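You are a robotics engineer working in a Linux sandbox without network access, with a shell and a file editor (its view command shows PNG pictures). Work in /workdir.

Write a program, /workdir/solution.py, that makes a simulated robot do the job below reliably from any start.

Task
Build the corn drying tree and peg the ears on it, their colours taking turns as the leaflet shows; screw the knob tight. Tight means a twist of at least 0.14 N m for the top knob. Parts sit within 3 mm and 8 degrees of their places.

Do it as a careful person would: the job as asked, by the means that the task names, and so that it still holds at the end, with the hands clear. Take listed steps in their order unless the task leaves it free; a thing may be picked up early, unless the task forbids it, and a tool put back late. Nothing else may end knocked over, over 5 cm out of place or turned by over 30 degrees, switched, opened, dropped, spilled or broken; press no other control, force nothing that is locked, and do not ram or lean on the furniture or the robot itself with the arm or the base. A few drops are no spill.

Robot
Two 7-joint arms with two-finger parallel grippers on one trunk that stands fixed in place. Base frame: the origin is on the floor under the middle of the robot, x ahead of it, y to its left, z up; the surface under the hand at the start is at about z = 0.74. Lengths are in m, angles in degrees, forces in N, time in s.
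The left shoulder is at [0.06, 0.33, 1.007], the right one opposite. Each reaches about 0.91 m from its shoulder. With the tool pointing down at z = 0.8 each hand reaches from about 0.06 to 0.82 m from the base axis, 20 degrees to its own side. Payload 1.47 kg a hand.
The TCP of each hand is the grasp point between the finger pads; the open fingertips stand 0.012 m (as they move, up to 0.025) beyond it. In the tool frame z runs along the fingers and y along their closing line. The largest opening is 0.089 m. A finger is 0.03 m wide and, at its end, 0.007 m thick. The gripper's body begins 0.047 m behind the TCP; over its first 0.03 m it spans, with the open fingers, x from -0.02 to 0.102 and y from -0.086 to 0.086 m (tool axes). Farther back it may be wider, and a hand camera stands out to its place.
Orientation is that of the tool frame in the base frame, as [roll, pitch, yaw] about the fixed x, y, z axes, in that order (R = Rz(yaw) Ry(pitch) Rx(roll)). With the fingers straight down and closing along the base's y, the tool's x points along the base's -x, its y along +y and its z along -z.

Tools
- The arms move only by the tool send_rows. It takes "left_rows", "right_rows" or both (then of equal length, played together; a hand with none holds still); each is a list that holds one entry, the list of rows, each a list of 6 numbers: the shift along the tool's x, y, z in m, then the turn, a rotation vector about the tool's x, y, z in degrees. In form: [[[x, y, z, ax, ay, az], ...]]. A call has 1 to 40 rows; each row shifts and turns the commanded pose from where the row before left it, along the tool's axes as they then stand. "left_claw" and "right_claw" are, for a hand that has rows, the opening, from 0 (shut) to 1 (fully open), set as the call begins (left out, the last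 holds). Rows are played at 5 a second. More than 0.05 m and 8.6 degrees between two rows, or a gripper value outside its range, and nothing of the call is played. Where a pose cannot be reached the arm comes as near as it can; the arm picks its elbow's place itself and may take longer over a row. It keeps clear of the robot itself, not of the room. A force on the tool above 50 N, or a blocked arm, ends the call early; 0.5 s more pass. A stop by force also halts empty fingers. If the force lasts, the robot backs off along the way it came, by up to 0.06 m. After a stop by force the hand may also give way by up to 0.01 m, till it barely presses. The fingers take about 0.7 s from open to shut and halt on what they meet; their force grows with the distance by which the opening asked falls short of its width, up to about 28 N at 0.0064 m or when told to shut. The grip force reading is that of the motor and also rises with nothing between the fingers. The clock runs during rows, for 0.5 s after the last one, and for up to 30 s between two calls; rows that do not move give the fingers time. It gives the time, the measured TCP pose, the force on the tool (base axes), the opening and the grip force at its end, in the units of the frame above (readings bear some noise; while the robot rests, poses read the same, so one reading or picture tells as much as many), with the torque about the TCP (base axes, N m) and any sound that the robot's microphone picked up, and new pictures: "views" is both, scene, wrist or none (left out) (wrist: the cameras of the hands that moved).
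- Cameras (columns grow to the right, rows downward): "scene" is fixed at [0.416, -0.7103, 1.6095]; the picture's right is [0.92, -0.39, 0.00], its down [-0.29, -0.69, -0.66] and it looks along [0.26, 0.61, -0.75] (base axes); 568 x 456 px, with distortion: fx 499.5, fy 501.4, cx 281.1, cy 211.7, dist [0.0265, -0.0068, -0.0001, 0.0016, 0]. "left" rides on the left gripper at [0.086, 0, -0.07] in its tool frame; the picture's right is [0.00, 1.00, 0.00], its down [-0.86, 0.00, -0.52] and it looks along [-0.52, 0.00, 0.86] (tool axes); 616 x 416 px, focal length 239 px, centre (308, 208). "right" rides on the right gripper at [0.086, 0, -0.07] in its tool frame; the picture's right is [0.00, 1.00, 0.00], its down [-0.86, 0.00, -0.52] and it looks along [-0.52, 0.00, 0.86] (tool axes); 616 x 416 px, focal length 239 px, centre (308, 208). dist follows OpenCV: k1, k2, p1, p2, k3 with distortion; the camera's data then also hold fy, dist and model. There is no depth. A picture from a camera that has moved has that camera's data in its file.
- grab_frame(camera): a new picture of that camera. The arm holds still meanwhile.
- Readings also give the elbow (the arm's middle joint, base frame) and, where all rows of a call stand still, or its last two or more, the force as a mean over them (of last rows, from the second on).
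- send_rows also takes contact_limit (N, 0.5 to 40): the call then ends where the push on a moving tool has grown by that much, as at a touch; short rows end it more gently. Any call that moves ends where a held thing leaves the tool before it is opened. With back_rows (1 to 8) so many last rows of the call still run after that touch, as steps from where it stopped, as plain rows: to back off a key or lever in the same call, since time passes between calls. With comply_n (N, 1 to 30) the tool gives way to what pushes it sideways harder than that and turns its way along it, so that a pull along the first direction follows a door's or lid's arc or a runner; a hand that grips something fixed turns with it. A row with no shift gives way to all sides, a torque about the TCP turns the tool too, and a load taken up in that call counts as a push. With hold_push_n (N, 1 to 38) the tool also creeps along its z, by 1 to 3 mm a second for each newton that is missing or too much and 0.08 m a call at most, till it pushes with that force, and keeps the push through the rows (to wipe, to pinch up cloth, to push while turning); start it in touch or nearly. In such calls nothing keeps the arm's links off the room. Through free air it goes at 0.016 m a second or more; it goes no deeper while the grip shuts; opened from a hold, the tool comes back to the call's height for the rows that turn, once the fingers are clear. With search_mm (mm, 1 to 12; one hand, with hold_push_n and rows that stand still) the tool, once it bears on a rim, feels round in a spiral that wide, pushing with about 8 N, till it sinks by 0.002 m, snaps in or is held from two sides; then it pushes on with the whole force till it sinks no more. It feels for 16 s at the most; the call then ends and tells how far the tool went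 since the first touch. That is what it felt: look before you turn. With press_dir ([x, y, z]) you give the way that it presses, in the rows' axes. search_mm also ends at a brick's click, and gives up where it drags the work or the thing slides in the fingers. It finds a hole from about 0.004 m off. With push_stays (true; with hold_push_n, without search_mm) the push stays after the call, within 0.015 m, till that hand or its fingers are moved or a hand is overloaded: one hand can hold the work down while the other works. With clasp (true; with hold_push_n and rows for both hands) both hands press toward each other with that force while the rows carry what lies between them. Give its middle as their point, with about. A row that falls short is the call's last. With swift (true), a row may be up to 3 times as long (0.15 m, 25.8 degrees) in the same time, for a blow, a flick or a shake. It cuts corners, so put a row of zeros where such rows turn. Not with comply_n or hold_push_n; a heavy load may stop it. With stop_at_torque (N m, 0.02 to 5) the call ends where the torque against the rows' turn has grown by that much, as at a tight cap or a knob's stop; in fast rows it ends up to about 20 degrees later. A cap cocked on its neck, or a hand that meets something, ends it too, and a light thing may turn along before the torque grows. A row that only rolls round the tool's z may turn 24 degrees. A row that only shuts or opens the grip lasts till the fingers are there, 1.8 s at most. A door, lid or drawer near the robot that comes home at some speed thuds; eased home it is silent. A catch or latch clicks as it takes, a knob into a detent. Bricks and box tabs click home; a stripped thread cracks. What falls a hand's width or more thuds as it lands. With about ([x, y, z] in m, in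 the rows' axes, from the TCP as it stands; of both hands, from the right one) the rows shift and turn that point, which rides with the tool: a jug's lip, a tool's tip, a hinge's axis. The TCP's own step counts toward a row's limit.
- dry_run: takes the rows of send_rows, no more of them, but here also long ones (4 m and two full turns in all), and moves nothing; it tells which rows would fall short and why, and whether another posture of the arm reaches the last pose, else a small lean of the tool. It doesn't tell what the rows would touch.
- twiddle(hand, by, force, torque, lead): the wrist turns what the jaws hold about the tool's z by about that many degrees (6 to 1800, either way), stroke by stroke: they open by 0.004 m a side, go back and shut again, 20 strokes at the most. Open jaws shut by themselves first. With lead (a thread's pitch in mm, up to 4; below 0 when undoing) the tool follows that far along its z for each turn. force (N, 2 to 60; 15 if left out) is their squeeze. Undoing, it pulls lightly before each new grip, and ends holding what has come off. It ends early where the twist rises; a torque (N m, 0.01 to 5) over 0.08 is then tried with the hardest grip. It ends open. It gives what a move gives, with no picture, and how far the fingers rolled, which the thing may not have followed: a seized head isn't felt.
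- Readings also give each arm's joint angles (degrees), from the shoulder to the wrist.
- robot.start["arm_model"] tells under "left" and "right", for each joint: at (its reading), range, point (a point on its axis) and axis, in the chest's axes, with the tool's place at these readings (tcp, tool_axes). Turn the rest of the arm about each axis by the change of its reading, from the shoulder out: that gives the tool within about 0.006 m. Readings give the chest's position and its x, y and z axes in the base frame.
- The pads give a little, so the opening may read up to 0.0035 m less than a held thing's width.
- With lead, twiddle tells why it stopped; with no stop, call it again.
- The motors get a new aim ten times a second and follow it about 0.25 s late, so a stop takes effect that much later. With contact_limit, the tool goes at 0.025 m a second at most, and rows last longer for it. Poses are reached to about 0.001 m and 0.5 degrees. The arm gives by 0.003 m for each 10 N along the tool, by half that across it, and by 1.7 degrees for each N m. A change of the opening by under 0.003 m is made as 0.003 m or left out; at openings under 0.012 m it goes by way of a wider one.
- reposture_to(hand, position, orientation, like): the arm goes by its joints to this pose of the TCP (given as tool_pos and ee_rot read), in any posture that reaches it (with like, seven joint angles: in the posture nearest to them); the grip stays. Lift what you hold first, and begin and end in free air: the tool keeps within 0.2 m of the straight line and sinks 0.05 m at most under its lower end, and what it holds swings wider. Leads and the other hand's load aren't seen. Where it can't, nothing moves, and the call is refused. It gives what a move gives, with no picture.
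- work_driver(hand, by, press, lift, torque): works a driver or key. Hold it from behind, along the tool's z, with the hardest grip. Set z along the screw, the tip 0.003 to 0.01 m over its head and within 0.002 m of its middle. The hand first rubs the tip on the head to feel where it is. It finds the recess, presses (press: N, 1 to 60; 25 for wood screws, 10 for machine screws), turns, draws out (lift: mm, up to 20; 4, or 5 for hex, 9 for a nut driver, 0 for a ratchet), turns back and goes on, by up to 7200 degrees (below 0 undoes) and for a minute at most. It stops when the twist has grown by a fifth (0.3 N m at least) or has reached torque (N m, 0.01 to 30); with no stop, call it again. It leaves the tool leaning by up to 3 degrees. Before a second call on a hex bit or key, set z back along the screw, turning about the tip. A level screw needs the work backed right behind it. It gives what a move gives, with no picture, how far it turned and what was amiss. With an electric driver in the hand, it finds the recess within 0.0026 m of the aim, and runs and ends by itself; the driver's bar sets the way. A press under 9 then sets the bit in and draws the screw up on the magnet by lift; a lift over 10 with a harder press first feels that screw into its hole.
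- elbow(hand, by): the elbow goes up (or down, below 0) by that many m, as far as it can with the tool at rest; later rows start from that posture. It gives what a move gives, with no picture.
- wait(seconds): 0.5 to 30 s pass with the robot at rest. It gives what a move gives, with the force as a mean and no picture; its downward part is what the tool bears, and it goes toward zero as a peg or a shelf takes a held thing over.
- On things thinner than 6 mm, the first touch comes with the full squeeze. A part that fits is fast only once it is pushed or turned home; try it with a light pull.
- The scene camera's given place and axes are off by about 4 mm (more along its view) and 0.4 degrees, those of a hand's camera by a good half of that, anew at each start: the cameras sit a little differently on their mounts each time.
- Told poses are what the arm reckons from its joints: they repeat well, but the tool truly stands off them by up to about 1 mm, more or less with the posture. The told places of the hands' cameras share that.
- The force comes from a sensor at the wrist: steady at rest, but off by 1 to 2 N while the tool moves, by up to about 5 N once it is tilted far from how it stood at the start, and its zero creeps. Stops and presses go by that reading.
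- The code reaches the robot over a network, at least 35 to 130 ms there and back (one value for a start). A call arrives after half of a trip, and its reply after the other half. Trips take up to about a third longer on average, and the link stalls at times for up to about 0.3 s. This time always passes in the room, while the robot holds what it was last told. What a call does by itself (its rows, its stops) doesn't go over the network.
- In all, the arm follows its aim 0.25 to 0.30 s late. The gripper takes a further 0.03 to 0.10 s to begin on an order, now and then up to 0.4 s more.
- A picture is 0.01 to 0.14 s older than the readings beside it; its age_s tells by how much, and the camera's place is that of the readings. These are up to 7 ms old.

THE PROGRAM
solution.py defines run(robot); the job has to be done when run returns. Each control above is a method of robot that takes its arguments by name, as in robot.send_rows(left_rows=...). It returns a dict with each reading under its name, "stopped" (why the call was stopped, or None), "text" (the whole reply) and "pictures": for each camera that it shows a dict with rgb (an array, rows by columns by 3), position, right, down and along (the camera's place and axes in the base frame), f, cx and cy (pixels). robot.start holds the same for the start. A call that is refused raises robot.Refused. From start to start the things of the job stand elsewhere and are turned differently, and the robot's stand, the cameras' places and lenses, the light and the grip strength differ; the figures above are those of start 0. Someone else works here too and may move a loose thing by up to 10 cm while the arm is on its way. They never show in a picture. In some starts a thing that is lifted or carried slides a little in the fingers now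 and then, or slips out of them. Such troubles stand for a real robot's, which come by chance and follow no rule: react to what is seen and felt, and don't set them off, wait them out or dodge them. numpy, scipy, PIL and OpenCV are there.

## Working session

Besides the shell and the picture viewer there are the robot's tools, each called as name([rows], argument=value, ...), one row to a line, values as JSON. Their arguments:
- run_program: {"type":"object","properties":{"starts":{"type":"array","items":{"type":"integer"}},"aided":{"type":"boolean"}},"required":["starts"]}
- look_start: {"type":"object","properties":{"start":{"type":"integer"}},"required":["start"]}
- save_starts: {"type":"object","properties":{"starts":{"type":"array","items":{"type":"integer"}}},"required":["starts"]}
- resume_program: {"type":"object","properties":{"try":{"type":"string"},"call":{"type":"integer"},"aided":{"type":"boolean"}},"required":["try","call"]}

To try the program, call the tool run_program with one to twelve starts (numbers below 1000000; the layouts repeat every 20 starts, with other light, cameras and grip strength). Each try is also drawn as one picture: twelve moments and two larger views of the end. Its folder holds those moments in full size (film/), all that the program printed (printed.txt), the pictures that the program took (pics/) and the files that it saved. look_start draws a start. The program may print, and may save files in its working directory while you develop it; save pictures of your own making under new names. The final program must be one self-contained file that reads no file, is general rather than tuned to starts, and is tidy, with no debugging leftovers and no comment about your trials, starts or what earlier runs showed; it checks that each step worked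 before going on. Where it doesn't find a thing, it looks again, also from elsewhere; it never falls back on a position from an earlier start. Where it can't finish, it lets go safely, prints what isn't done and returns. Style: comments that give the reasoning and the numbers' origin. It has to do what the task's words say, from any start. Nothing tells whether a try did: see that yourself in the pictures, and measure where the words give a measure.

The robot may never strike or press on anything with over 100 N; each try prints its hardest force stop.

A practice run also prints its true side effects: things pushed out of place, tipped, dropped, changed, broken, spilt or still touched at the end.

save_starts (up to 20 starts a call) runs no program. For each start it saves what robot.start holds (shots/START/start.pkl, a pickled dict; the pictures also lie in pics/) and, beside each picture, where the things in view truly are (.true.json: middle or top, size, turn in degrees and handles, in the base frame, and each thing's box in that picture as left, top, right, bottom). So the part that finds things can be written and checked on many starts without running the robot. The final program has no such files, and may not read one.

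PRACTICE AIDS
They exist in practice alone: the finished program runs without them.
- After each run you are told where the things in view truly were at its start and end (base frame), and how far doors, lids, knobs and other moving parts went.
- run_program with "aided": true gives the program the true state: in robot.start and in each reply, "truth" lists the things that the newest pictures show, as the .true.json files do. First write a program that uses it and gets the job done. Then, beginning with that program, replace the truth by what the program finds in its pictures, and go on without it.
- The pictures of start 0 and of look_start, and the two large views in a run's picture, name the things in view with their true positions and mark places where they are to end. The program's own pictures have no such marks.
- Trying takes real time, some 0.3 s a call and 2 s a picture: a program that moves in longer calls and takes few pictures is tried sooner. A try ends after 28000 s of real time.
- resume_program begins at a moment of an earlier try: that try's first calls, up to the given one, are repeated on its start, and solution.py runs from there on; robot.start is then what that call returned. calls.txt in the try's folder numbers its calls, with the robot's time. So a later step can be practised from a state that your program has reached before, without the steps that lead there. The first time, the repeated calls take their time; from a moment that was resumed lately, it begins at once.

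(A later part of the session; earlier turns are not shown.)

```bash
cd /workdir && cat src/10_head.py src/20_view.py src/30_find.py
```

```text
"""Builds the corn drying tree and pegs the ears on it, in the leaflet's order.

Leaflet: foot, short spacer, large wheel, 4 yellow and 4 red ears in turn, long
spacer, small wheel, washer, knob, 3 purple and 3 cream ears in turn.

One hand works at a time, whichever has the easier reach. Things are found by laying
their known outlines over the hand cameras' pictures. Each is looked at again just
before it is taken, in the fingers, and after it is let go, and is felt into its
seat. After any mishap the whole table is looked over afresh.
Lengths are in m and angles in degrees, in the base frame unless said otherwise.
"""
import itertools
from collections import Counter
from dataclasses import dataclass, field, replace
from functools import cached_property, partial

import cv2
import numpy as np
from scipy.spatial import KDTree
from scipy.spatial.transform import Rotation

MM = 0.001
UP = np.array([0.0, 0.0, 1.0])

# ---------------------------------------------------------------------------
# The kit. Sizes are measured from calibrated hand camera pictures.
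# ---------------------------------------------------------------------------
TABLE = 0.74                    # from the robot's description
TRAY = 4 * MM                   # a tray's floor over the table
# Turned shapes as (height, radius) in mm. A wheel's entry is its hub.
PROFILES = {kind: np.array(points) * MM for kind, points in {
    "ear": [(0, 11.8), (3, 13.3), (8, 14.6), (14, 15.1), (22, 15.25), (32, 14.9),
            (42, 13.8), (50, 12.2), (57, 9.8), (63.5, 6.2)],
    "short spacer": [(0, 12.8), (20, 12.8)],
    "long spacer": [(0, 12.75), (60, 12.75)],
    "washer": [(0, 11.7), (10, 11.7)],
    "knob": [(0, 8.2), (8.5, 14.6), (19.5, 14.6), (24.2, 10)],
    "large wheel": [(0, 16), (26, 16)],
    "small wheel": [(0, 16), (26, 16)],
    "foot": [(0, 85), (8, 85)],
    "rod": [(17, 3.9), (171, 3.9), (174, 2.6)],
    "peg": [(0, 3), (16, 3), (20, 1.2)],
}.items()}
WHEELS = {"large wheel": (8, 98 * MM), "small wheel": (6, 58 * MM)}  # pegs, their circle
BORE_RADIUS = 4.5 * MM         # under a chamfer 1 mm deep
PAD_HEIGHT, PAD_RADIUS, PEG_LENGTH, SPOKE_HALF_WIDTH = 8 * MM, 11 * MM, 20 * MM, 3.6 * MM
# Each part's underside over the table once stacked: the foot rises to 17 mm at
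# the rod, and the parts' heights add up from there.
SEATS = {"short spacer": 17 * MM, "large wheel": 37 * MM, "long spacer": 63 * MM,
         "small wheel": 123 * MM, "washer": 149 * MM, "knob": 159 * MM}
ROD_TOP = TABLE + 174 * MM
THREAD_PITCH = 1.25             # mm, that of an M8 rod
THREAD_LENGTH = 7.5 * MM        # the knob stands so far over its seat before it is turned
UPRIGHT = 12.0                  # a thing that leans more than this has fallen over
EAR_COLOURS = {"large wheel": ("yellow", "red"), "small wheel": ("purple", "cream")}
# Tones as (lightness, redness, yellowness), see View: that of the table's wood, and
# each thing's difference from it with the spread that light and shade give it.
WOOD_TONE = np.array([4.96, 0.64, 0.64], np.float32)
TONES = {"red ear": ((-0.7, 0.83, -0.25), (0.5, 0.35, 0.2)),
         "yellow ear": ((-0.15, 0.08, 0.83), (0.5, 0.18, 0.3)),
         "purple ear": ((-0.85, -0.17, -0.92), (0.5, 0.2, 0.24)),
         "cream ear": ((0.0, -0.34, -0.14), (0.5, 0.12, 0.12)),
         "short spacer": ((-0.6, -0.1, -0.24), (0.5, 0.15, 0.14)),
         "long spacer": ((-0.7, -0.08, -0.2), (0.5, 0.15, 0.14)),
         "washer": ((-0.1, -0.15, 0.6), (0.7, 0.28, 0.42)),
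         "knob": ((-0.7, -0.48, -0.51), (0.5, 0.12, 0.12)),
         "foot": ((-0.55, -0.46, -0.52), (0.5, 0.12, 0.12)),
         "large wheel": ((0.1, -0.12, -0.05), (0.6, 0.15, 0.15)),
         "small wheel": ((0.1, -0.12, -0.05), (0.6, 0.15, 0.15))}
SEEN = 0.33                     # support from which a match counts; chance gives about 0.2
FOUND = 0.5                     # share of a thing's edges that a true fit finds at the least

# ---------------------------------------------------------------------------
# The hand, in the tool frame (from the robot's description and its pictures).
# ---------------------------------------------------------------------------
FULL_OPENING = 0.0888
CAMERA_PLACE = np.array([0.0858, 0.0, -0.0707])
CAMERA_AXES = np.array([[0, 1, 0], [-0.856, 0, -0.517], [-0.517, 0, 0.856]]).T


class Trouble(Exception):
    """A step did not work out; it may be tried again after a fresh look."""


def unit(vector):
    return vector / np.maximum(np.linalg.norm(vector, axis=-1, keepdims=True), 1e-12)


def level(angle):
    """Level unit vector(s) at the given angle(s) from the base's x."""
    angle = np.radians(angle)
    return np.stack([np.cos(angle), np.sin(angle), np.zeros_like(angle)], axis=-1)


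def bearing(vector):
    return float(np.degrees(np.arctan2(vector[1], vector[0])))


def wrap(angle, period=360.0):
    return (angle + period / 2) % period - period / 2


def turn(rotation_vector):
    return Rotation.from_rotvec(rotation_vector, degrees=True).as_matrix()


def at_height(point, z):
    return np.array([point[0], point[1], z])


def apart(a, b):
    """Distance seen from above."""
    return float(np.hypot(a[0] - b[0], a[1] - b[1]))


def grid(centre, radius, step):
    """Points that cover a level disc."""
    steps = np.arange(-(radius // step), radius // step + 1) * step
    offsets = np.stack(np.meshgrid(steps, steps, [0.0]), axis=-1).reshape(-1, 3)
    return centre + offsets[np.linalg.norm(offsets, axis=1) <= radius]


def ring(centre, axis, radius, count):
    first = unit(np.cross(axis, [0.3, 0.9, 0.1]))
    angles = np.arange(count) * 2 * np.pi / count
    return centre + radius * (np.outer(np.cos(angles), first)
                              + np.outer(np.sin(angles), np.cross(axis, first)))


def tool_axes(heading, tilt):
    """Tool frame with a level closing line. The camera stands out toward `heading`;
    a positive `tilt` points the fingers that way and brings the camera over them."""
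    ahead, (cosine, sine, _) = level(heading), level(tilt)
    return np.array([cosine * ahead + sine * UP, level(heading - 90), sine * ahead - cosine * UP]).T


def finger_advance(opening):
    """The fingers swing on 55 mm links, so they stand farther out as they close."""
    sideways = 35.5 * MM - (FULL_OPENING - opening) / 2
    return np.sqrt((55 * MM) ** 2 - sideways ** 2) - 42 * MM


def finger_drop(tilt):
    """Lowest finger corner under the TCP: tips 25 mm beyond it, 30 mm wide."""
    tilt = np.radians(tilt)
    return 25 * MM * np.cos(tilt) + 15 * MM * abs(np.sin(tilt))


def least_height(tilt, floor):
    """The lowest that the TCP may go with the fingers over the floor, and with the
    camera and the box on the hand's back (see hand_boxes) over the trays' rims."""
    cosine, sine, _ = level(tilt)
    body_drop = max(-113 * sine - 56 * cosine, 62 * sine - 72 * cosine) * MM
    return max(floor + finger_drop(tilt), TABLE + 15 * MM + body_drop)


def hand_boxes(opening):
    """The hand as boxes [box, low or high, xyz]; the first two are the fingers."""
    y, z = opening / 2 / MM, finger_advance(opening) / MM
    paired = [((-15.5, y, z - 30), (15.5, y + 9, z + 12)),      # finger
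              ((-19, y - 1, -55), (19, y + 14, z - 29)),        # its pivot
              ((-8, y + 14, -55), (8, y + 24, z - 33)),         # outer link, as steps
              ((-8, y + 24, -60), (8, y + 35, z - 40)),
              ((-8, y + 35, -80), (8, y + 50, z - 47))]
    boxes = []
    for low, high in paired:
        boxes += [(low, high), ((low[0], -high[1], low[2]), (high[0], -low[1], high[2]))]
    boxes += [((-28, -54, -150), (28, 54, -46)),                # housing
              ((-62, -20, -135), (-28, 20, -72)),               # box on its back
              ((70, -18, -102), (113, 18, -56)),                # camera
              ((28, -8, -150), (80, 8, -88)),                   # camera strut
              ((-50, -50, -190), (50, 50, -150)),               # force sensor
              ((-65, -65, -310), (65, 65, -190))]               # wrist
    return np.array(boxes) * MM


@dataclass(eq=False)
class Thing:
    """A part and its pose: `base` is the middle of its underside, `axis` its own up."""
    kind: str
    base: np.ndarray
    axis: np.ndarray = field(default_factory=UP.copy)
    yaw: float = 0.0            # bearing of a wheel's first spoke
    colour: str = ""            # of an ear
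    score: float = 0.0          # how well the pictures bear it out, 0 to 1

    @property
    def name(self):
        return f"{self.colour} {self.kind}".strip()

    @property
    def height(self):
        return PROFILES[self.kind][-1, 0]

    @property
    def radius(self):
        return PROFILES[self.kind][:, 1].max()

    @property
    def middle(self):
        return self.base + self.axis * self.height / 2

    @property
    def lean(self):
        return float(np.degrees(np.arccos(np.clip(self.axis[2], -1, 1))))

    @property
    def lying(self):
        return UPRIGHT < self.lean < 180 - UPRIGHT

    @property
    def extent(self):
        """Heights of its lowest and its highest point."""
        half = self.radius if self.lying else self.height / 2
        return self.middle[2] - half, self.middle[2] + half

    def laid(self, direction):
        """This standing thing, laid on its side in the same place."""
        axis = level(direction)
        return replace(self, axis=axis, base=self.base + self.radius * UP - axis * self.height / 2)

    def reversed(self):
        return replace(self, axis=-self.axis, base=self.base + self.height * self.axis)

    def spokes(self):
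        """A wheel's spoke directions."""
        count = WHEELS[self.kind][0]
        flat = level(self.yaw + np.arange(count) * 360 / count)
        return unit(flat - np.outer(flat @ self.axis, self.axis))

    def pads(self):
        """Where ears stand on a wheel."""
        return self.base + PAD_HEIGHT * self.axis + WHEELS[self.kind][1] * self.spokes()

    def moved(self, shift, rotation=np.eye(3), about=None):
        about = self.base if about is None else about
        return replace(self, base=about + shift + rotation @ (self.base - about),
                       axis=rotation @ self.axis, yaw=bearing(rotation @ level(self.yaw)))

    @cached_property
    def surface(self):
        """Points on the thing, for keeping the hand clear of it."""
        heights, radii = PROFILES[self.kind].T
        if self.lean > UPRIGHT:
            along = np.linspace(heights[0], heights[-1], 2 + int(self.height / (9 * MM)))
        else:       # what lies under the widest ring is out of harm's way
            along = heights[np.flatnonzero(radii == radii.max())[-1]:]
        rings = [(self.base + height * self.axis, np.interp(height, heights, radii))
                 for height in along]
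        if self.kind == "foot":
            rings.append((self.base + SEATS["short spacer"] * UP, self.radius / 2))
        if self.kind in WHEELS:
            for pad, spoke in zip(self.pads(), self.spokes()):
                rings += [(pad, PAD_RADIUS), (pad + PEG_LENGTH * self.axis, 3 * MM)]
                rings += [(pad - inward * spoke, SPOKE_HALF_WIDTH)
                          for inward in np.arange(22 * MM, WHEELS[self.kind][1] - 20 * MM, 15 * MM)]
        return np.vstack([ring(centre, self.axis, radius, 4 + int(radius / (1.8 * MM)))
                          for centre, radius in rings])


# ---------------------------------------------------------------------------
# Pictures and outlines
# ---------------------------------------------------------------------------
# From red, green and blue. Hue is stressed: it parts things better than light does.
TO_TONES = np.array([[0.5, 2, 0], [0.5, -2, 1.5], [0, 0, -1.5]], np.float32)


class View:
    """One hand camera picture. `mount` is the camera's offset from its given place
    in the tool frame, shared by all its pictures."""

    def __init__(self, picture, opening, mount):
        axes = np.array([picture["right"], picture["down"], picture["along"]]).T
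        self.tool_axes = Rotation.from_matrix(axes @ CAMERA_AXES.T).as_matrix()
        self.tool_place = np.array(picture["position"]) - self.tool_axes @ CAMERA_PLACE
        self.opening, self.mount, self.focal = opening, mount, picture["f"]
        self.centre = np.array([picture["cx"], picture["cy"]]) - 0.5  # to pixel middles
        # Logarithms make tones alike in light and shade; the 16 keeps grain in the
        # dark from counting.
        self.light = cv2.GaussianBlur(np.asarray(picture["rgb"], np.float32), (0, 0), 0.7) + 16
        self.tones = np.log(self.light) @ TO_TONES
        self.clear = self._beside_hand()
        self.tones -= self._table_tone()
        self.grain = self._edge_directions()

    @property
    def eye(self):
        return self.from_tool(CAMERA_PLACE + self.mount)

    def project(self, points):
        local = (points - self.eye) @ (self.tool_axes @ CAMERA_AXES)
        return self.centre + self.focal * local[..., :2] / np.maximum(local[..., 2:], 5 * MM)

    def overlooks(self, points):
        """Flatter than 40 degrees, things hide each other too much."""
        return unit(self.eye - points)[..., 2] > 0.64

    def from_tool(self, points):
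        return self.tool_place + points @ self.tool_axes.T

    def _blank(self, mask, points, margin):
        hull = cv2.convexHull(self.project(points).round().astype(np.int32))
        cv2.fillConvexPoly(mask, hull, 0)
        cv2.polylines(mask, [hull], True, 0, 2 * margin)

    def _beside_hand(self):
        mask = np.zeros(self.tones.shape[:2], np.float32)
        mask[3:-3, 3:-3] = 1
        for low, high in hand_boxes(self.opening)[:11]:     # fingers, links, housing
            corners = np.array(list(itertools.product(*zip(low, high))))
            corners[:, 2] = np.maximum(corners[:, 2], -70 * MM)  # the rest is out of sight
            self._blank(mask, self.from_tool(corners), 2)
        return mask

    def _table_tone(self):
        """The wood serves as the reference for exposure and colour cast."""
        pixels = self.project(grid(np.array([0.6, 0, TABLE]), 0.6, 10 * MM))
        tones = sample(self.tones, pixels)[sample(self.clear, pixels) > 0.99]
        wood = tones[(np.abs(tones - WOOD_TONE)[:, 1:] < 0.25).all(axis=1)]
        return np.median(wood, axis=0) if len(wood) > 30 else WOOD_TONE

    def _edge_directions(self):
        """Cosine and sine of twice each pixel's edge normal, fading out on faint edges."""
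        across, down = (cv2.Sobel(self.tones, -1, dx, 1 - dx, scale=1 / 8) for dx in (1, 0))
        xx, yy, xy = (cv2.GaussianBlur((a * b).sum(axis=2), (0, 0), 0.8)
                      for a, b in ((across, across), (down, down), (across, down)))
        return np.dstack([xx - yy, 2 * xy]) / (xx + yy + 0.03 ** 2)[..., None]

    def clear_of(self, things):
        """1 where neither the hand nor one of the things is in the picture."""
        mask = self.clear.copy()
        for thing in things:
< truncated lines 333-408 >
...((15, 2.5, 10.5), (15, 6, 10.5), 8),       # tip
                                  ((15, 7.75, 7), (15, 7.75, -4), 12),       # back, thin part
                                  ((15, 8.7, -10), (15, 8.7, -26), 16)):     # back, thick part
            ends = np.array([start, end]) * MM + [0, view.opening / 2, finger_advance(view.opening)]
            pieces.append(straight(*view.from_tool(ends * [1, side, 1]), count))
    return np.vstack(pieces)


def edges_of(thing, view):
    """The edges by which a thing is placed exactly."""
    if thing.kind in WHEELS:
        return wheel_edges(thing)
    if thing.kind == "foot":
        return np.vstack([closed(contour(thing, view.eye, 120)),
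                          closed(contour(replace(thing, kind="rod"), view.eye, 60))])
    if thing.kind == "peg":
        return closed(contour(thing, view.eye, 20))
    lines = [closed(contour(thing, view.eye, 72))]
    for end, side in ((-1, thing), (0, thing.reversed())):
        face = side.base + side.height * side.axis
        if (view.eye - face) @ side.axis < 0:
            continue
        lines.append(closed(ring(face, side.axis, PROFILES[thing.kind][end, 1], 20)))
        if thing.kind not in ("ear", "knob"):   # a bore, and what shows of its far end
            lines.append(closed(ring(face - MM * side.axis, side.axis, BORE_RADIUS, 16)))
            far_end = closed(ring(side.base + MM * side.axis, side.axis, BORE_RADIUS, 32))
            rays = view.eye - far_end[:, 0]
            exits = far_end[:, 0] + rays * (side.height - MM) / (rays @ side.axis)[:, None]
            lines.append(far_end[np.linalg.norm(exits - face, axis=1) < BORE_RADIUS])
    return np.vstack(lines)


def to_pixels(view, edges):
    """Pixel places and unit normals of edge points."""
    pixels = view.project(edges[..., 0, :])
    along = unit(view.project(edges[..., 0, :] + 0.1 * MM * edges[..., 1, :]) - pixels)
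    return pixels, along[..., ::-1] * [1, -1]


def nearest_steps(view, pixels, normals, reach):
    """Offset (pixels) and height of the clearest tone step along each normal."""
    offsets = np.arange(-reach - 1.5, reach + 1.51, 0.5)
    light = sample(view.light, pixels[:, None] + normals[:, None] * offsets[:, None]) + 1
    # Ratios to the mean stand in for the logarithm, which draws a step to its dark side.
    tones = light / light.mean(axis=1, keepdims=True) @ TO_TONES
    steps, offsets = np.linalg.norm(tones[:, 4:] - tones[:, :-4], axis=2), offsets[3:-3]
    before, here, after = steps[:, :-2], steps[:, 1:-1], steps[:, 2:]
    peaks = here * (here >= before) * (here > after)
    best = np.argmax(peaks * np.exp(-0.5 * (offsets / reach) ** 2), axis=1)
    before, here, after, peak = (values[np.arange(len(best)), best]
                                 for values in (before, here, after, peaks))
    between = 0.25 * (before - after) / np.minimum(before - 2 * here + after, -1e-6)
    return offsets[best] + np.clip(between, -0.25, 0.25), peak


def refine(sightings, about, spread, reaches):
    """Finds the small shift and turn about a point that lay model edges on tone steps.

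    `sightings(shift, rotation)` lists (view, edges, mask); `spread` is the likely size
    of the shift's and the turn's parts; `reaches` are the search ranges in pixels,
    coarse to fine. Also returns how many edge points lie on a step, and are visible."""
    spread, scaled = np.asarray(spread, float), np.zeros(6)
    nudges = np.diag(0.01 * spread)[:, None]

    def motion():
        return (scaled * spread)[:3], turn((scaled * spread)[3:])

    for reach in reaches:
        found = []
        for view, edges, mask in sightings(*motion()):
            pixels, normals = to_pixels(view, edges)
            nudged = view.project(edges[:, 0] + nudges[..., :3]
                                  + np.cross(np.radians(nudges[..., 3:]), edges[:, 0] - about))
            found.append((((nudged - pixels) * normals).sum(axis=2).T / 0.01,
                          *nearest_steps(view, pixels, normals, reach), sample(mask, pixels) > 0.99))
        slopes, offsets, steps, visible = (np.concatenate(part) for part in zip(*found))
        trust = visible * np.clip(steps / 0.12 - 0.25, 0, 1)    # grain makes steps of 0.03
        update = np.zeros(6)
        for _ in range(5):      # reweighted least squares, so that stray steps lose their say
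            weights = trust / (1 + ((offsets - slopes @ update) / (0.3 * reach)) ** 2)
            update = np.linalg.solve(slopes.T * weights @ slopes + np.eye(6),
                                     slopes.T * weights @ offsets - scaled)
        scaled += update
    on_step = (trust > 0.25) & (np.abs(offsets - slopes @ update) < 1.0)
    return *motion(), np.array([on_step.sum(), visible.sum()])


# ---------------------------------------------------------------------------
# Finding things
# ---------------------------------------------------------------------------
def calibrate(view):
    """Finds how the camera sits on its mount, from the fingers' outlines."""
    everywhere = np.ones_like(view.clear)
    fingers = finger_edges(view)
    shifts = np.array(list(itertools.product(np.arange(-7, 8) * MM, repeat=3)))
    rough = shifts[np.argmax(edge_match(view, fingers, shifts, everywhere)[0])]
    fine, _, _ = refine(lambda shift, _: [(view, fingers + [rough + shift, 0 * UP], everywhere)],
                        view.tool_place, [3 * MM] * 3 + [0] * 3, (4, 3, 2, 2))
    view.mount[:] = -(rough + fine) @ view.tool_axes


def hides(other, thing, eye):
    if other.kind in ("foot", "peg"):
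        return False
    if thing.kind in WHEELS or thing.kind == "foot":    # flat and wide: all above hides it
        return other.middle[2] > thing.middle[2]
    return np.linalg.norm(other.middle - eye) < np.linalg.norm(thing.middle - eye) - 5 * MM


def sight_of(thing, view, others):
    """The part of the picture in which neither the hand nor others hide the thing."""
    return view.clear_of(other for other in others if hides(other, thing, view.eye))


def settle(thing, views, others=(), riders=(), shift=(3, 3, 2), lean=0.0, reaches=(5, 3, 2, 2)):
    """The thing's exact pose from a rough one, scored by the share of its edges that
    are found. `shift` (mm) and `lean` say how far off it may be. `others` may hide
    it; `riders` move with it and lend it their edges."""
    def fit(parts, views, spread, reaches):
        sights = [(part, view, sight_of(part, view, others)) for view in views for part in parts]
        return refine(lambda *motion: [(view, edges_of(part.moved(*motion, thing.middle), view), mask)
                                       for part, view, mask in sights], thing.middle, spread, reaches)

    spin = 4.0 if thing.kind in WHEELS or thing.lean > UPRIGHT else 0.0
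    parts = [thing, *riders]
    *motion, tally = fit(parts, views, [*np.multiply(shift, MM), lean, lean, spin], reaches)
    parts = [part.moved(*motion, thing.middle) for part in parts]
    if len(views) > 1:          # from afar, pictures disagree by a few mm: each gets some play
        tally = sum(fit(parts, [view], [MM, MM, 0, 0, 0, 0], (3, 2))[2] for view in views)
    return replace(parts[0], score=tally[0] / max(tally[1], 30))


def edge_match(view, edges, shifts, mask):
    """For each shift of the edges: how well the picture's edges run along them (1 at
    best, 0 by chance) times the share of them in sight, and that share."""
    x, y = to_pixels(view, edges)[1].T
    pixels = view.project(edges[:, 0] + shifts[:, None])
    visible = sample(mask, pixels)
    match = (sample(view.grain, pixels) * np.c_[x * x - y * y, 2 * x * y]).sum(axis=2)
    return (match * visible).mean(axis=1), visible.mean(axis=1)


def likeness(tones, name):
    usual, spread = TONES[name]
    return np.exp(-0.5 * (((tones - np.float32(usual)) / np.float32(spread)) ** 2).sum(axis=-1))


def support(thing, views, masks, shifts=np.zeros((1, 3)), alike_enough=0.45):
    """How well the outline bears out the thing at each shift, 0 to 1; marked down where
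    the colour is not alike enough."""
    sums = np.zeros((4, len(shifts)))
    for view, mask in zip(views, masks):
        if len(views) == 1 or view.overlooks(thing.middle):
            sums[:2] += edge_match(view, edges_of(thing, view), shifts, mask)
            inside = thing.middle + 0.6 * (contour(thing, view.eye, 12) - thing.middle)
            pixels = view.project(inside + shifts[:, None])
            alike, visible = likeness(sample(view.tones, pixels), thing.name), sample(mask, pixels)
            sums[2:] += (alike * visible).mean(axis=1), visible.mean(axis=1)
    outline, colour = sums[::2] / np.maximum(sums[1::2], 0.7)   # a glimpse is no proof
    return outline * np.where(colour >= alike_enough, 1, colour / 0.45)


def borne_out(fit, views, others):
    """Whether a thing that was expected there is there. Close by, the hand shades it and
    brass mirrors what is around, so colour only serves to tell the ears apart."""
    masks = [sight_of(fit, view, others) for view in views]
    return (fit.score > FOUND
            and support(fit, views, masks, alike_enough=0.08 * (fit.kind == "ear"))[0] > SEEN)


def follow(thing, view):
    """Where a thing has got to between the pads, along which it may slide and swivel."""
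    def exactly(rough):
        return settle(rough, [view], shift=(1.5, 1.5, 1.5), lean=2, reaches=(4, 3, 2, 2))

    stayed = exactly(thing)
    if stayed.score > 0.8:
        return stayed
    steps = np.arange(-14, 25) * MM
    shifts = np.array([(x, 0, z) for x in steps[:29] for z in steps]) @ view.tool_axes.T
    turns = [angle * view.tool_axes[:, 1] for angle in np.arange(-30, 31, 2.5)]
    if thing.kind in WHEELS:    # the hub has twelve flats and may roll onto one
        turns = turns[9:-9] + [angle * thing.axis for angle in np.arange(-16, 17, 2)]
    poses = []
    for rotation in turns:
        turned = thing.moved(np.zeros(3), turn(rotation), thing.middle)
        match, seen = edge_match(view, edges_of(turned, view), shifts, view.clear)
        # Of equal matches, the one nearest to the last known pose is taken.
        scores = (match / np.maximum(seen, 0.6) - 5 * np.linalg.norm(shifts, axis=1)
                  - np.linalg.norm(rotation) / 400)
        poses.append(replace(turned.moved(shifts[np.argmax(scores)]), score=scores.max()))
    slid = exactly(best(poses))
    return slid if slid.score > stayed.score + 0.05 else stayed


def resting(name, lying=False):
    """The ways a thing may rest, halfway between table and tray, its middle at x = y = 0."""
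    colour, kind = name.split() if name.endswith(" ear") else ("", name)
    thing = Thing(kind, UP * (TABLE + (0 if kind == "foot" else TRAY / 2)), colour=colour)
    if kind in WHEELS:          # in turns that move the pads by 5 mm
        count, reach = WHEELS[kind]
        return [replace(thing, yaw=yaw) for yaw in np.arange(0, 360 / count, 0.3 / reach)]
    return [thing.laid(direction) for direction in range(0, 360, 15)] if lying else [thing]


def find(models, views, spots, others=()):
    """Sweeps the models over the spots of the table; returns the matches, best first."""
    model, spots = models[-1], spots * [1, 1, 0]
    centre = spots.mean(axis=0)
    masks = [sight_of(model.moved(centre), view, others) for view in views]
    # Only spots that show the thing's colour in most pictures are worth a closer look.
    votes, voters = np.zeros((2, len(spots)))
    window = np.ones([1 + 2 * round(300 * model.radius)] * 2)
    for view, mask in zip(views, masks):
        alike = cv2.dilate(cv2.blur(likeness(view.tones, model.name), (3, 3)), window)
        pixels = view.project(spots + model.middle)
        voting = sample(cv2.dilate(mask, window), pixels) * view.overlooks(spots + model.middle)
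        votes += voting * (sample(alike, pixels) > 0.4)
        voters += voting
    spots = spots[votes > 0.55 * voters]
    if model.kind in WHEELS:    # coloured like the table, so the hub's top narrows it down
        top = closed(ring(at_height(centre, model.base[2] + model.height), UP, model.radius, 16))
        match, seen = sum(np.array(edge_match(view, top, spots - centre, mask))
                          * view.overlooks(spots + model.middle)
                          for view, mask in zip(views, masks))
        spots = spots[np.argsort(-match / (seen + 0.5))[:200]]
    matches = []
    tiles = np.round(spots / (40 * MM))     # the outline hardly changes within a tile
    for tile in np.unique(tiles, axis=0):
        within = spots[(tiles == tile).all(axis=1)]
        for model in models:
            placed, shifts = model.moved(within.mean(axis=0)), within - within.mean(axis=0)
            scores = support(placed, views, masks, shifts)
            matches += [replace(placed.moved(shifts[index]), score=scores[index])
                        for index in np.argsort(-scores)[:8] if scores[index] > SEEN]
    return distinct(matches)


def best(things):
    return max(things, key=lambda thing: thing.score)


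def distinct(things):
    """Of things that would take up the same room, keeps the best supported."""
    kept = []
    for thing in sorted(things, key=lambda thing: -thing.score):
        if all(apart(thing.middle, other.middle) > 0.85 * (thing.radius + other.radius)
               for other in kept):
            kept.append(thing)
    return kept


def wood_votes(views, masks, spots):
    """For each spot of the table: in how many pictures it shows wood, and shows at all."""
    votes = np.zeros((2, len(spots)))
    for view, mask in zip(views, masks):
        pixels = view.project(spots)
        voting = sample(mask, pixels) * (len(views) == 1 or view.overlooks(spots))
        votes += voting * (np.abs(sample(view.tones, pixels)[:, 1:]) < 0.2).all(axis=1), voting
    return votes


def place_exactly(thing, views, others):
    """Settles a loose thing. What shows around it tells whether it stands in a tray."""
    views = [view for view in views if view.overlooks(thing.middle)] or views
    if thing.lean > UPRIGHT:
        return settle(thing, views, others, shift=(3, 3, 3 if len(views) > 1 else 0.5), lean=6)
    radius = WHEELS[thing.kind][1] + PAD_RADIUS if thing.kind in WHEELS else thing.radius
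    around = ring(at_height(thing.base, TABLE + TRAY / 2), UP, radius + 3 * MM, 40)
    masks = [view.clear_of([thing]) * sight_of(thing, view, others) for view in views]
    wood, seen = wood_votes(views, masks, around).sum(axis=1)
    floor = TABLE if wood > 0.45 * seen else TABLE + TRAY
    return settle(replace(thing, base=at_height(thing.base, floor)), views, others, shift=(3, 3, 0))


def find_again(thing, view, others):
    """A loose thing's exact pose from close by, where it was seen from afar."""
    shifts = grid(np.zeros(3), 6 * MM, MM)
    scores = support(thing, [view], [sight_of(thing, view, others)], shifts, alike_enough=0)
    return place_exactly(thing.moved(shifts[np.argmax(scores)]), [view], others)
```

```bash
cd /workdir && cat src/40_arm.py src/50_plan.py
```

```text
# ---------------------------------------------------------------------------
# Arms
# ---------------------------------------------------------------------------
# Link lengths from robot.start["arm_model"]: shoulder to elbow, elbow to wrist,
# and the wrist's distance from the tool's axis and behind the TCP.
UPPER_ARM, FOREARM, WRIST_ASIDE, WRIST_BEHIND = 0.2977, 0.3512, 0.076, 0.247
STILL = [0.0] * 6
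# A tilt adds reach. A fallen thing is stood up by a quarter turn between the outermost two.
TILTS, TILTS_FALLEN = (0, 12, 24, 34), (-32, -20, -10, 0, 12, 24, 34, 46, 58)
# Where each hand waits. Drawn farther back, the left arm swings its elbow out to the wall.
REST = {"left": np.array([0.46, 0.35, 1.03]), "right": np.array([0.34, -0.36, 1.03])}
ELBOW_UP = [0, -20, 0, 120, 0, 80, 0]       # joint angles, roughly, with the hand at rest


class Arm:
    """One arm with its hand and camera. Poses are (place, heading, tilt)."""

    def __init__(self, robot, side):
        self.robot, self.side = robot, side
        self.sign, self.other = (1, "right") if side == "left" else (-1, "left")
        self.shoulder = (np.array(robot.start["chest position"])
                         + robot.start["arm_model"][side]["point"][0])
        self.mount = np.zeros(3)
        self.bias = np.zeros(3)     # from the told TCP to the one that the pictures go by
        self.view, self.load, self.stuck = None, None, False
        self._read(robot.start)
        calibrate(self.view)
        self.aim, self.aim_axes = self.place, self.axes

    def _read(self, reply):
        told = np.array(reply[f"{self.side}_tool_pos"])
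        self.reply = reply
        self.axes = Rotation.from_euler("xyz", reply[f"{self.side}_ee_rot"], degrees=True).as_matrix()
        self.force = np.array(reply[f"{self.side}_force"])
        self.torque = np.array(reply[f"{self.side}_torque"])
        self.opening = reply[f"{self.side}_gripper_width"]
        self.joints = np.array(reply[f"{self.side}_joint angles"])
        if self.side in reply["pictures"]:
            self.view = View(reply["pictures"][self.side], self.opening, self.mount)
            self.bias = self.view.tool_place - told
        self.place = told + self.bias
        self.tilt = float(np.degrees(np.arctan2(self.axes[2, 0], -self.axes[2, 2])))
        # The last joint tells which full turn the heading is in, so that later
        # turns go the way round on which that joint has room.
        rough = self.outward(self.place) + self.sign * self.joints[6]
        self.heading = rough + wrap(bearing(self.axes[:, 1]) + 90 - rough)

    def outward(self, place):
        return bearing(place - self.shoulder)

    def posture(self, place, heading, tilt):
        """With the elbow up: the wrist's distance from the shoulder, its bend, and
        the last joint's turn from its middle."""
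        axes = tool_axes(heading, tilt)
        fingers = axes[:, 2]
        forearm = level(self.outward(place))
        for _ in range(4):
            aside = unit(forearm - (forearm @ fingers) * fingers)
            wrist = place - WRIST_BEHIND * fingers - WRIST_ASIDE * aside - self.shoulder
            span = np.linalg.norm(wrist)
            cosine = (span ** 2 + FOREARM ** 2 - UPPER_ARM ** 2) / (2 * span * FOREARM)
            # The forearm's roll axis lies 0.222 rad under the line from elbow to wrist.
            pitch = np.arcsin(wrist[2] / span) - np.arccos(min(cosine, 1.0)) - 0.222
            forearm = np.cos(pitch) * level(bearing(wrist)) + np.sin(pitch) * UP
        return (span, np.degrees(np.arccos(np.clip(forearm @ fingers, -1, 1))),
                bearing(aside @ axes))

    def reaches(self, place, heading, tilt):
        """The arm stretches to 0.649 m, the last joint turns 175 degrees either way, a
        wrist that passes through straight may come out flipped, and each hand takes up
        0.1 m around its axis. Tilted farther, the hand would hang under its fingertips."""
        if not -40 < tilt < 66:
            return False
        span, bend, roll = self.posture(place, heading, tilt)
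        wrist = place - WRIST_BEHIND * tool_axes(heading, tilt)[:, 2]
        room = min(apart(point, REST[self.other]) for point in (place, wrist))
        return 0.17 < span < 0.636 and bend > 20 and abs(roll) < 150 and room > 0.21

    def eased(self, place, heading, tilt):
        """The pose with the least tilt that this place allows. The hand swings about in
        such poses only: tilted far, its wrist could pass through straight."""
        if -5 < tilt < 28:
            return place, heading, tilt
        within = [less for less in TILTS if self.posture(place, heading, less)[0] < 0.62]
        return place, heading, min(within, default=tilt)

    def play(self, rows, opening=None, look=False, **options):
        """Plays rows; returns whether they ran to their end."""
        stopped = None
        for first in range(0, len(rows), 40):
            batch = [[float(value) for value in row] for row in rows[first:first + 40]]
            call = {f"{self.side}_rows": [batch], **options}
            if opening is not None:
                call[f"{self.side}_claw"] = float(np.clip(opening / FULL_OPENING, 0, 1))
            if look and first + 40 >= len(rows):
                call["views"] = "wrist"
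            self._read(self.robot.send_rows(**call))
            for row in batch:
                self.aim = self.aim + self.aim_axes @ row[:3]
                self.aim_axes = self.aim_axes @ turn(row[3:])
            stopped = self.reply["stopped"]
            if stopped:
                break
        # Rows count from the commanded pose, which the tool misses by some 0.4 mm
        # at random. So the reckoned aim is only eased toward the reading, unless
        # the robot has set it anew at a stop.
        miss = Rotation.from_matrix(self.axes @ self.aim_axes.T).as_rotvec(degrees=True)
        short = np.linalg.norm(self.place - self.aim) > 4 * MM or np.linalg.norm(miss) > 2.5
        share = 1.0 if stopped or short else 0.3
        self.aim = self.aim + share * (self.place - self.aim)
        self.aim_axes = turn(share * miss) @ self.aim_axes
        return not (stopped or short)

    def rows_through(self, poses, step):
        """Straight legs through the poses, with a pause at each corner so that the
        lagging arm doesn't cut it."""
        rows, place, axes = [], self.aim, self.aim_axes
        start = np.r_[place, self.heading, self.tilt]
        for pose in poses:
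            end = np.r_[pose]
            count = 1 + int(max(np.linalg.norm((end - start)[:3]) / step,
                                np.linalg.norm((end - start)[3:]) / 7.8))
            if rows and count > 1:
                rows.append(STILL)
            for values in np.linspace(start, end, count + 1)[1:]:
                next_axes = tool_axes(*values[3:])
                rows.append([*(values[:3] - place) @ axes,
                             *Rotation.from_matrix(axes.T @ next_axes).as_rotvec(degrees=True)])
                place, axes = values[:3], next_axes
            start = end
        return rows

    def move(self, *poses, step=0.04, **options):
        """Goes through free air. A miss is made good once: a load may have left the
        commanded pose elsewhere than reckoned."""
        for way in (poses, poses[-1:]):
            if self.play(self.rows_through(way, step) + [STILL], **options):
                return
            if self.reply["stopped"]:
                raise Trouble(f"the {self.side} hand was stopped: {self.reply['stopped']}")
        self.stuck = True
        raise Trouble(f"the {self.side} hand fell short of its aim")

    def feel(self, *poses, limit=4, step=5 * MM):
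        """Goes slowly and stops at a push of `limit` N; returns whether it got there."""
        return self.play(self.rows_through(poses, step), contact_limit=limit)

    def reach_down(self, high, low, shift):
        """From the high pose to the low one, both put right by the shift; returns by how
        much it stopped short."""
        self.feel((high[0] + shift - 5 * MM * UP, *high[1:]), (low[0] + shift, *low[1:]))
        return self.place[2] - (low[0] + shift)[2]

    def shifted(self, shift):
        return self.aim + shift, self.heading, self.tilt

    def set_opening(self, opening, look=False):
        self.play([STILL], opening, look)

    def command(self, control, **arguments):
        """One of the robot's own routines, after which rows count from where it ended."""
        self._read(getattr(self.robot, control)(hand=self.side, **arguments))
        self.aim, self.aim_axes = self.place, self.axes

    def keep_elbow_up(self):
        """Left to itself the elbow wanders sideways, toward the wall or over the table."""
        pitch, roll = np.radians(self.joints[1:3])
        if abs(np.sin(pitch) * np.sin(roll)) > 0.35:    # its hinge is 20 degrees off level
            self.command("elbow", by=0.25)

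    def untwist(self):
        """The shoulder or the wrist may have flipped over, which brings joints near their
        stops. Undoing that swings the hand, so it is done high up."""
        if self.stuck or self.joints[5] < 0 or abs(self.joints[2]) > 100 or abs(self.joints[4]) > 140:
            high = REST[self.side] + 0.07 * UP
            self.feel(self.shifted((high - self.aim) * UP), limit=10)
            self.command("reposture_to", position=high.tolist(), orientation=[180, 0, 0], like=ELBOW_UP)
            self.stuck = False

    def check_grip(self):
        if self.opening < self.load.thing.radius:
            raise Trouble(f"the {self.load.thing.name} slipped out of the fingers")

    def find_load(self):
        """Finds in the last picture how the thing sits in the fingers now."""
        self.check_grip()
        held = follow(self.load.at(self.view.tool_place, self.view.tool_axes), self.view)
        if held.score > FOUND:
            self.load = Load(held, self.view.tool_place, self.view.tool_axes)
        return held

    def lower(self, target, pose):
        """Feels the load down its pin to the pose; returns whether it can be let go."""
        place, heading, tilt = pose
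        axis, home = UP, place
        if target.pin:
            axis, home = target.seat.axis, self.load.pose_for(target.seat, heading)[0]
        over_pin = self.feel((home + (target.pin + 7 * MM) * axis, heading, tilt))
        # Aim past the seat, to feel it: a loose wheel first tips by up to 10 mm.
        past = 0 if place[2] > home[2] + MM else 12 * MM
        gap, threaded, searched = np.inf, False, False
        for _ in range(6 if over_pin else 0):
            # Once on the rod, a bore binds with some 3 N for each 0.5 mm that the hand is off.
            self.feel(self.shifted(-((self.aim - place) @ axis + past) * axis),
                      limit=7 if threaded and target.on_rod else 3, step=2.5 * MM)
            self.check_grip()
            before, gap = gap, (self.place - place) @ axis
            threaded = (self.place - home) @ axis < target.pin - 10 * MM
            if gap < (5.5 * MM if searched or not target.pin else 2.5 * MM):
                return True
            if before - gap < 2 * MM:
                if threaded or not target.pin:
                    break
                # Caught on the pin's tip, where more push would only swivel it in the fingers.
                self.play([STILL] * 4, hold_push_n=3, search_mm=3.5,
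                          press_dir=(-axis @ self.aim_axes).tolist())
                self.aim, searched = self.place, True
        self.check_grip()
        return threaded         # then it finds its own way down


# ---------------------------------------------------------------------------
# Choosing grips and ways
# ---------------------------------------------------------------------------
OVER_ALL = TABLE + 80 * MM      # clears whatever stands loose on the table or a tray
# Fingertips over an upright thing's underside: over the ear tray's 10 mm pegs, a
# wheel's spokes, and the tray's rim where the thing is tall enough.
TIP_HEIGHTS = {"ear": 13 * MM, "short spacer": 4 * MM, "long spacer": 32 * MM, "washer": 1.5 * MM,
               "knob": 7.5 * MM, "large wheel": 10 * MM, "small wheel": 10 * MM}


@dataclass
class Load:
    """A thing in the fingers, as it stood with the tool at `place` and `axes`."""
    thing: Thing
    place: np.ndarray
    axes: np.ndarray

    def at(self, place, axes):
        return self.thing.moved(place - self.place, axes @ self.axes.T, self.place)

    def pose_for(self, seat, heading):
        """The tool pose that brings the thing into the seat."""
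        x, _, z = self.thing.axis @ self.axes
        tilt = wrap(bearing([-z, x]) - bearing([seat.axis[2], seat.axis @ level(heading)]))
        offset = (self.thing.base - self.place) @ self.axes
        return seat.base - tool_axes(heading, tilt) @ offset, heading, tilt


@dataclass
class Target:
    """Where a thing is to go: its `seat`, and the length of rod or peg above that."""
    seat: Thing
    pin: float = 0.0

    @property
    def on_rod(self):
        return self.pin > 0 and self.seat.kind != "ear"

    def poses(self, load, heading):
        """The pose from which the camera sees the pin's tip, and the pose to let go in.
        That is higher than the seat where the hand would meet the rod or the table."""
        place, heading, tilt = load.pose_for(self.seat, heading)
        if self.on_rod:
            tip = ring(at_height(self.seat.base, ROD_TOP), UP, 4 * MM, 8)
            early = lift_needed((place, heading, tilt), opening_for(self.seat), tip, 2 * MM)
            over = self.pin + 28 * MM
        else:
            early = max(least_height(tilt, self.seat.extent[0] + MM) - place[2], 0)
            over = early + 75 * MM
        return (place + over * UP, heading, tilt), (place + early * UP, heading, tilt)


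def opening_for(thing):
    """No wider than need be: the small parts' tray is only 54 mm wide inside."""
    return 2 * thing.radius + 10 * MM


def beside(points, place):
    """Leaves out the points of a rod or peg at that place, and of what is on it: the
    hand is meant to come close to those."""
    return points[np.hypot(*(points - place).T[:2]) > 20 * MM]


def lift_needed(pose, opening, points, margin, load=None):
    """How far the hand and its load would have to rise to be over all the points
    that lie under them, or within `margin` of that. 0 if they are clear."""
    place, axes = pose[0], tool_axes(*pose[1:])
    lift = 0.0
    if load:
        held = load.at(place, axes)
        own = held.surface
        under = (np.hypot(*(points - held.middle).T[:2])
                 < np.hypot(*(own - held.middle).T[:2]).max() + margin)
        lift = (np.max(points[under, 2] + margin, initial=OVER_ALL)
                - min(held.base[2], own[:, 2].min()))
    points = (points - place) @ axes
    points = points[(np.abs(points[:, 1]) < 0.11) & (np.abs(points[:, 0]) < 0.25)]
    # Where the plumb line through each point enters and leaves each box of the hand.
    faces = ((hand_boxes(opening) + [[-margin], [margin]])[:, :, :, None] - points.T)
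    faces /= axes[2][:, None] + 1e-9
    enters, leaves = faces.min(axis=1).max(axis=1), faces.max(axis=1).min(axis=1)
    return max(lift, np.max(-enters[enters < leaves], initial=0.0))


def easiest(arm, choices, opening, points):
    """Of (extra cost, high pose, low pose), the choice with the most room for the hand
    and the easiest posture, as (cost, high pose, low pose); None if there is none."""
    possible = []
    for extra, high, low in choices:
        if arm.reaches(*low) and arm.reaches(*high):
            span, bend, roll = arm.posture(*high)
            strain = (roll / 110) ** 2 + max(span - 0.6, 0) / 0.04 + max(35 - bend, 0) / 20
            possible.append((extra + strain + abs(low[2]) / 100, high, low))
    chosen = None
    for cost, high, low in sorted(possible, key=lambda choice: choice[0]):
        for margin in (12 * MM, 8 * MM, 5 * MM, 3 * MM, 1.5 * MM):
            total = cost + 6 * MM / margin
            if chosen and total >= chosen[0]:
                break
            if lift_needed(low, opening, points, margin) <= 0:
                chosen = total, high, low
    return chosen


def headings_at(arm, place, step, first=0.0):
    """Headings `first` + n * `step`, within the full turn that the wrist has there."""
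    outward = arm.outward(place)
    return outward + wrap(first + np.arange(0, 360, step) - outward)


def grasps(arm, thing, tilt):
    """Ways to take the thing with that tilt, as (high pose, low pose)."""
    bottom, top = thing.extent
    if thing.lying:
        tips, headings = 4 * MM, headings_at(arm, thing.middle, 180, bearing(thing.axis))
    else:                       # a hub has twelve flats, the first 15 degrees off a spoke
        step = {"small wheel": 30, "large wheel": 15}.get(thing.kind, 10)
        tips, headings = TIP_HEIGHTS[thing.kind], headings_at(arm, thing.middle, step, thing.yaw + 15)
    for heading in headings:
        if thing.lying:         # so far along it that it can be stood down in this grip
            place = thing.base + thing.axis * min(thing.height / 2 + 12 * MM, 32 * MM)
        else:                   # at the middle of the pads, 8 mm beyond the TCP
            place = thing.middle - 8 * MM * tool_axes(heading, tilt)[:, 2]
        yield [(at_height(place, least_height(tilt, floor)), heading, tilt)
               for floor in (max(OVER_ALL, top + 12 * MM), bottom + tips)]


def placing(arm, load, target, points):
    """The easiest way to bring the load to the target."""
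    seat, step, first = target.seat, 10, 0.0
    if seat.kind == "small wheel" and target.on_rod:
        # The leaflet lines a spoke up with a yellow ear's; that recurs every 30 degrees.
        step, first = 30, bearing(load.axes[:, 1]) + 90 + seat.yaw - load.thing.yaw
    if seat.lying:
        step, first = 180, bearing(seat.axis)
    if target.pin:
        points = beside(points, seat.base)
    choices = [(0.0, *target.poses(load, heading))
               for heading in headings_at(arm, seat.base, step, first)]
    return easiest(arm, choices, opening_for(seat), points)


def way_over(poses, opening, points, load):
    """The lowest way along the poses that keeps 12 mm from all the points."""
    way, bends = [np.r_[poses[0]]], set()
    for end in (np.r_[pose] for pose in poses[1:]):
        count = int(max(apart(way[-1], end) / (10 * MM), np.linalg.norm((end - way[-1])[3:]) / 5))
        if (end != way[-1]).any():
            way += list(np.linspace(way[-1], end, count + 2)[1:])
            bends.add(len(way) - 1)
    way, corners = np.array(way), []
    for index, values in enumerate(way):
        values[2] = max(values[2], OVER_ALL + finger_drop(values[4]))
        values[2] += lift_needed((values[:3], *values[3:]), opening, points, 12 * MM, load)
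        # Like a string drawn over the heights: corners that lie under it drop out.
        while len(corners) > 1 and way[corners[-1], 2] < 0.5 * MM + np.interp(
                corners[-1], [corners[-2], index], way[[corners[-2], index], 2]):
            corners.pop()
        corners.append(index)
    way[:, 2] = np.interp(range(len(way)), corners, way[corners, 2])
    return [(values[:3], *values[3:]) for values in way[sorted(bends.union(corners))]] + poses[-1:]
```

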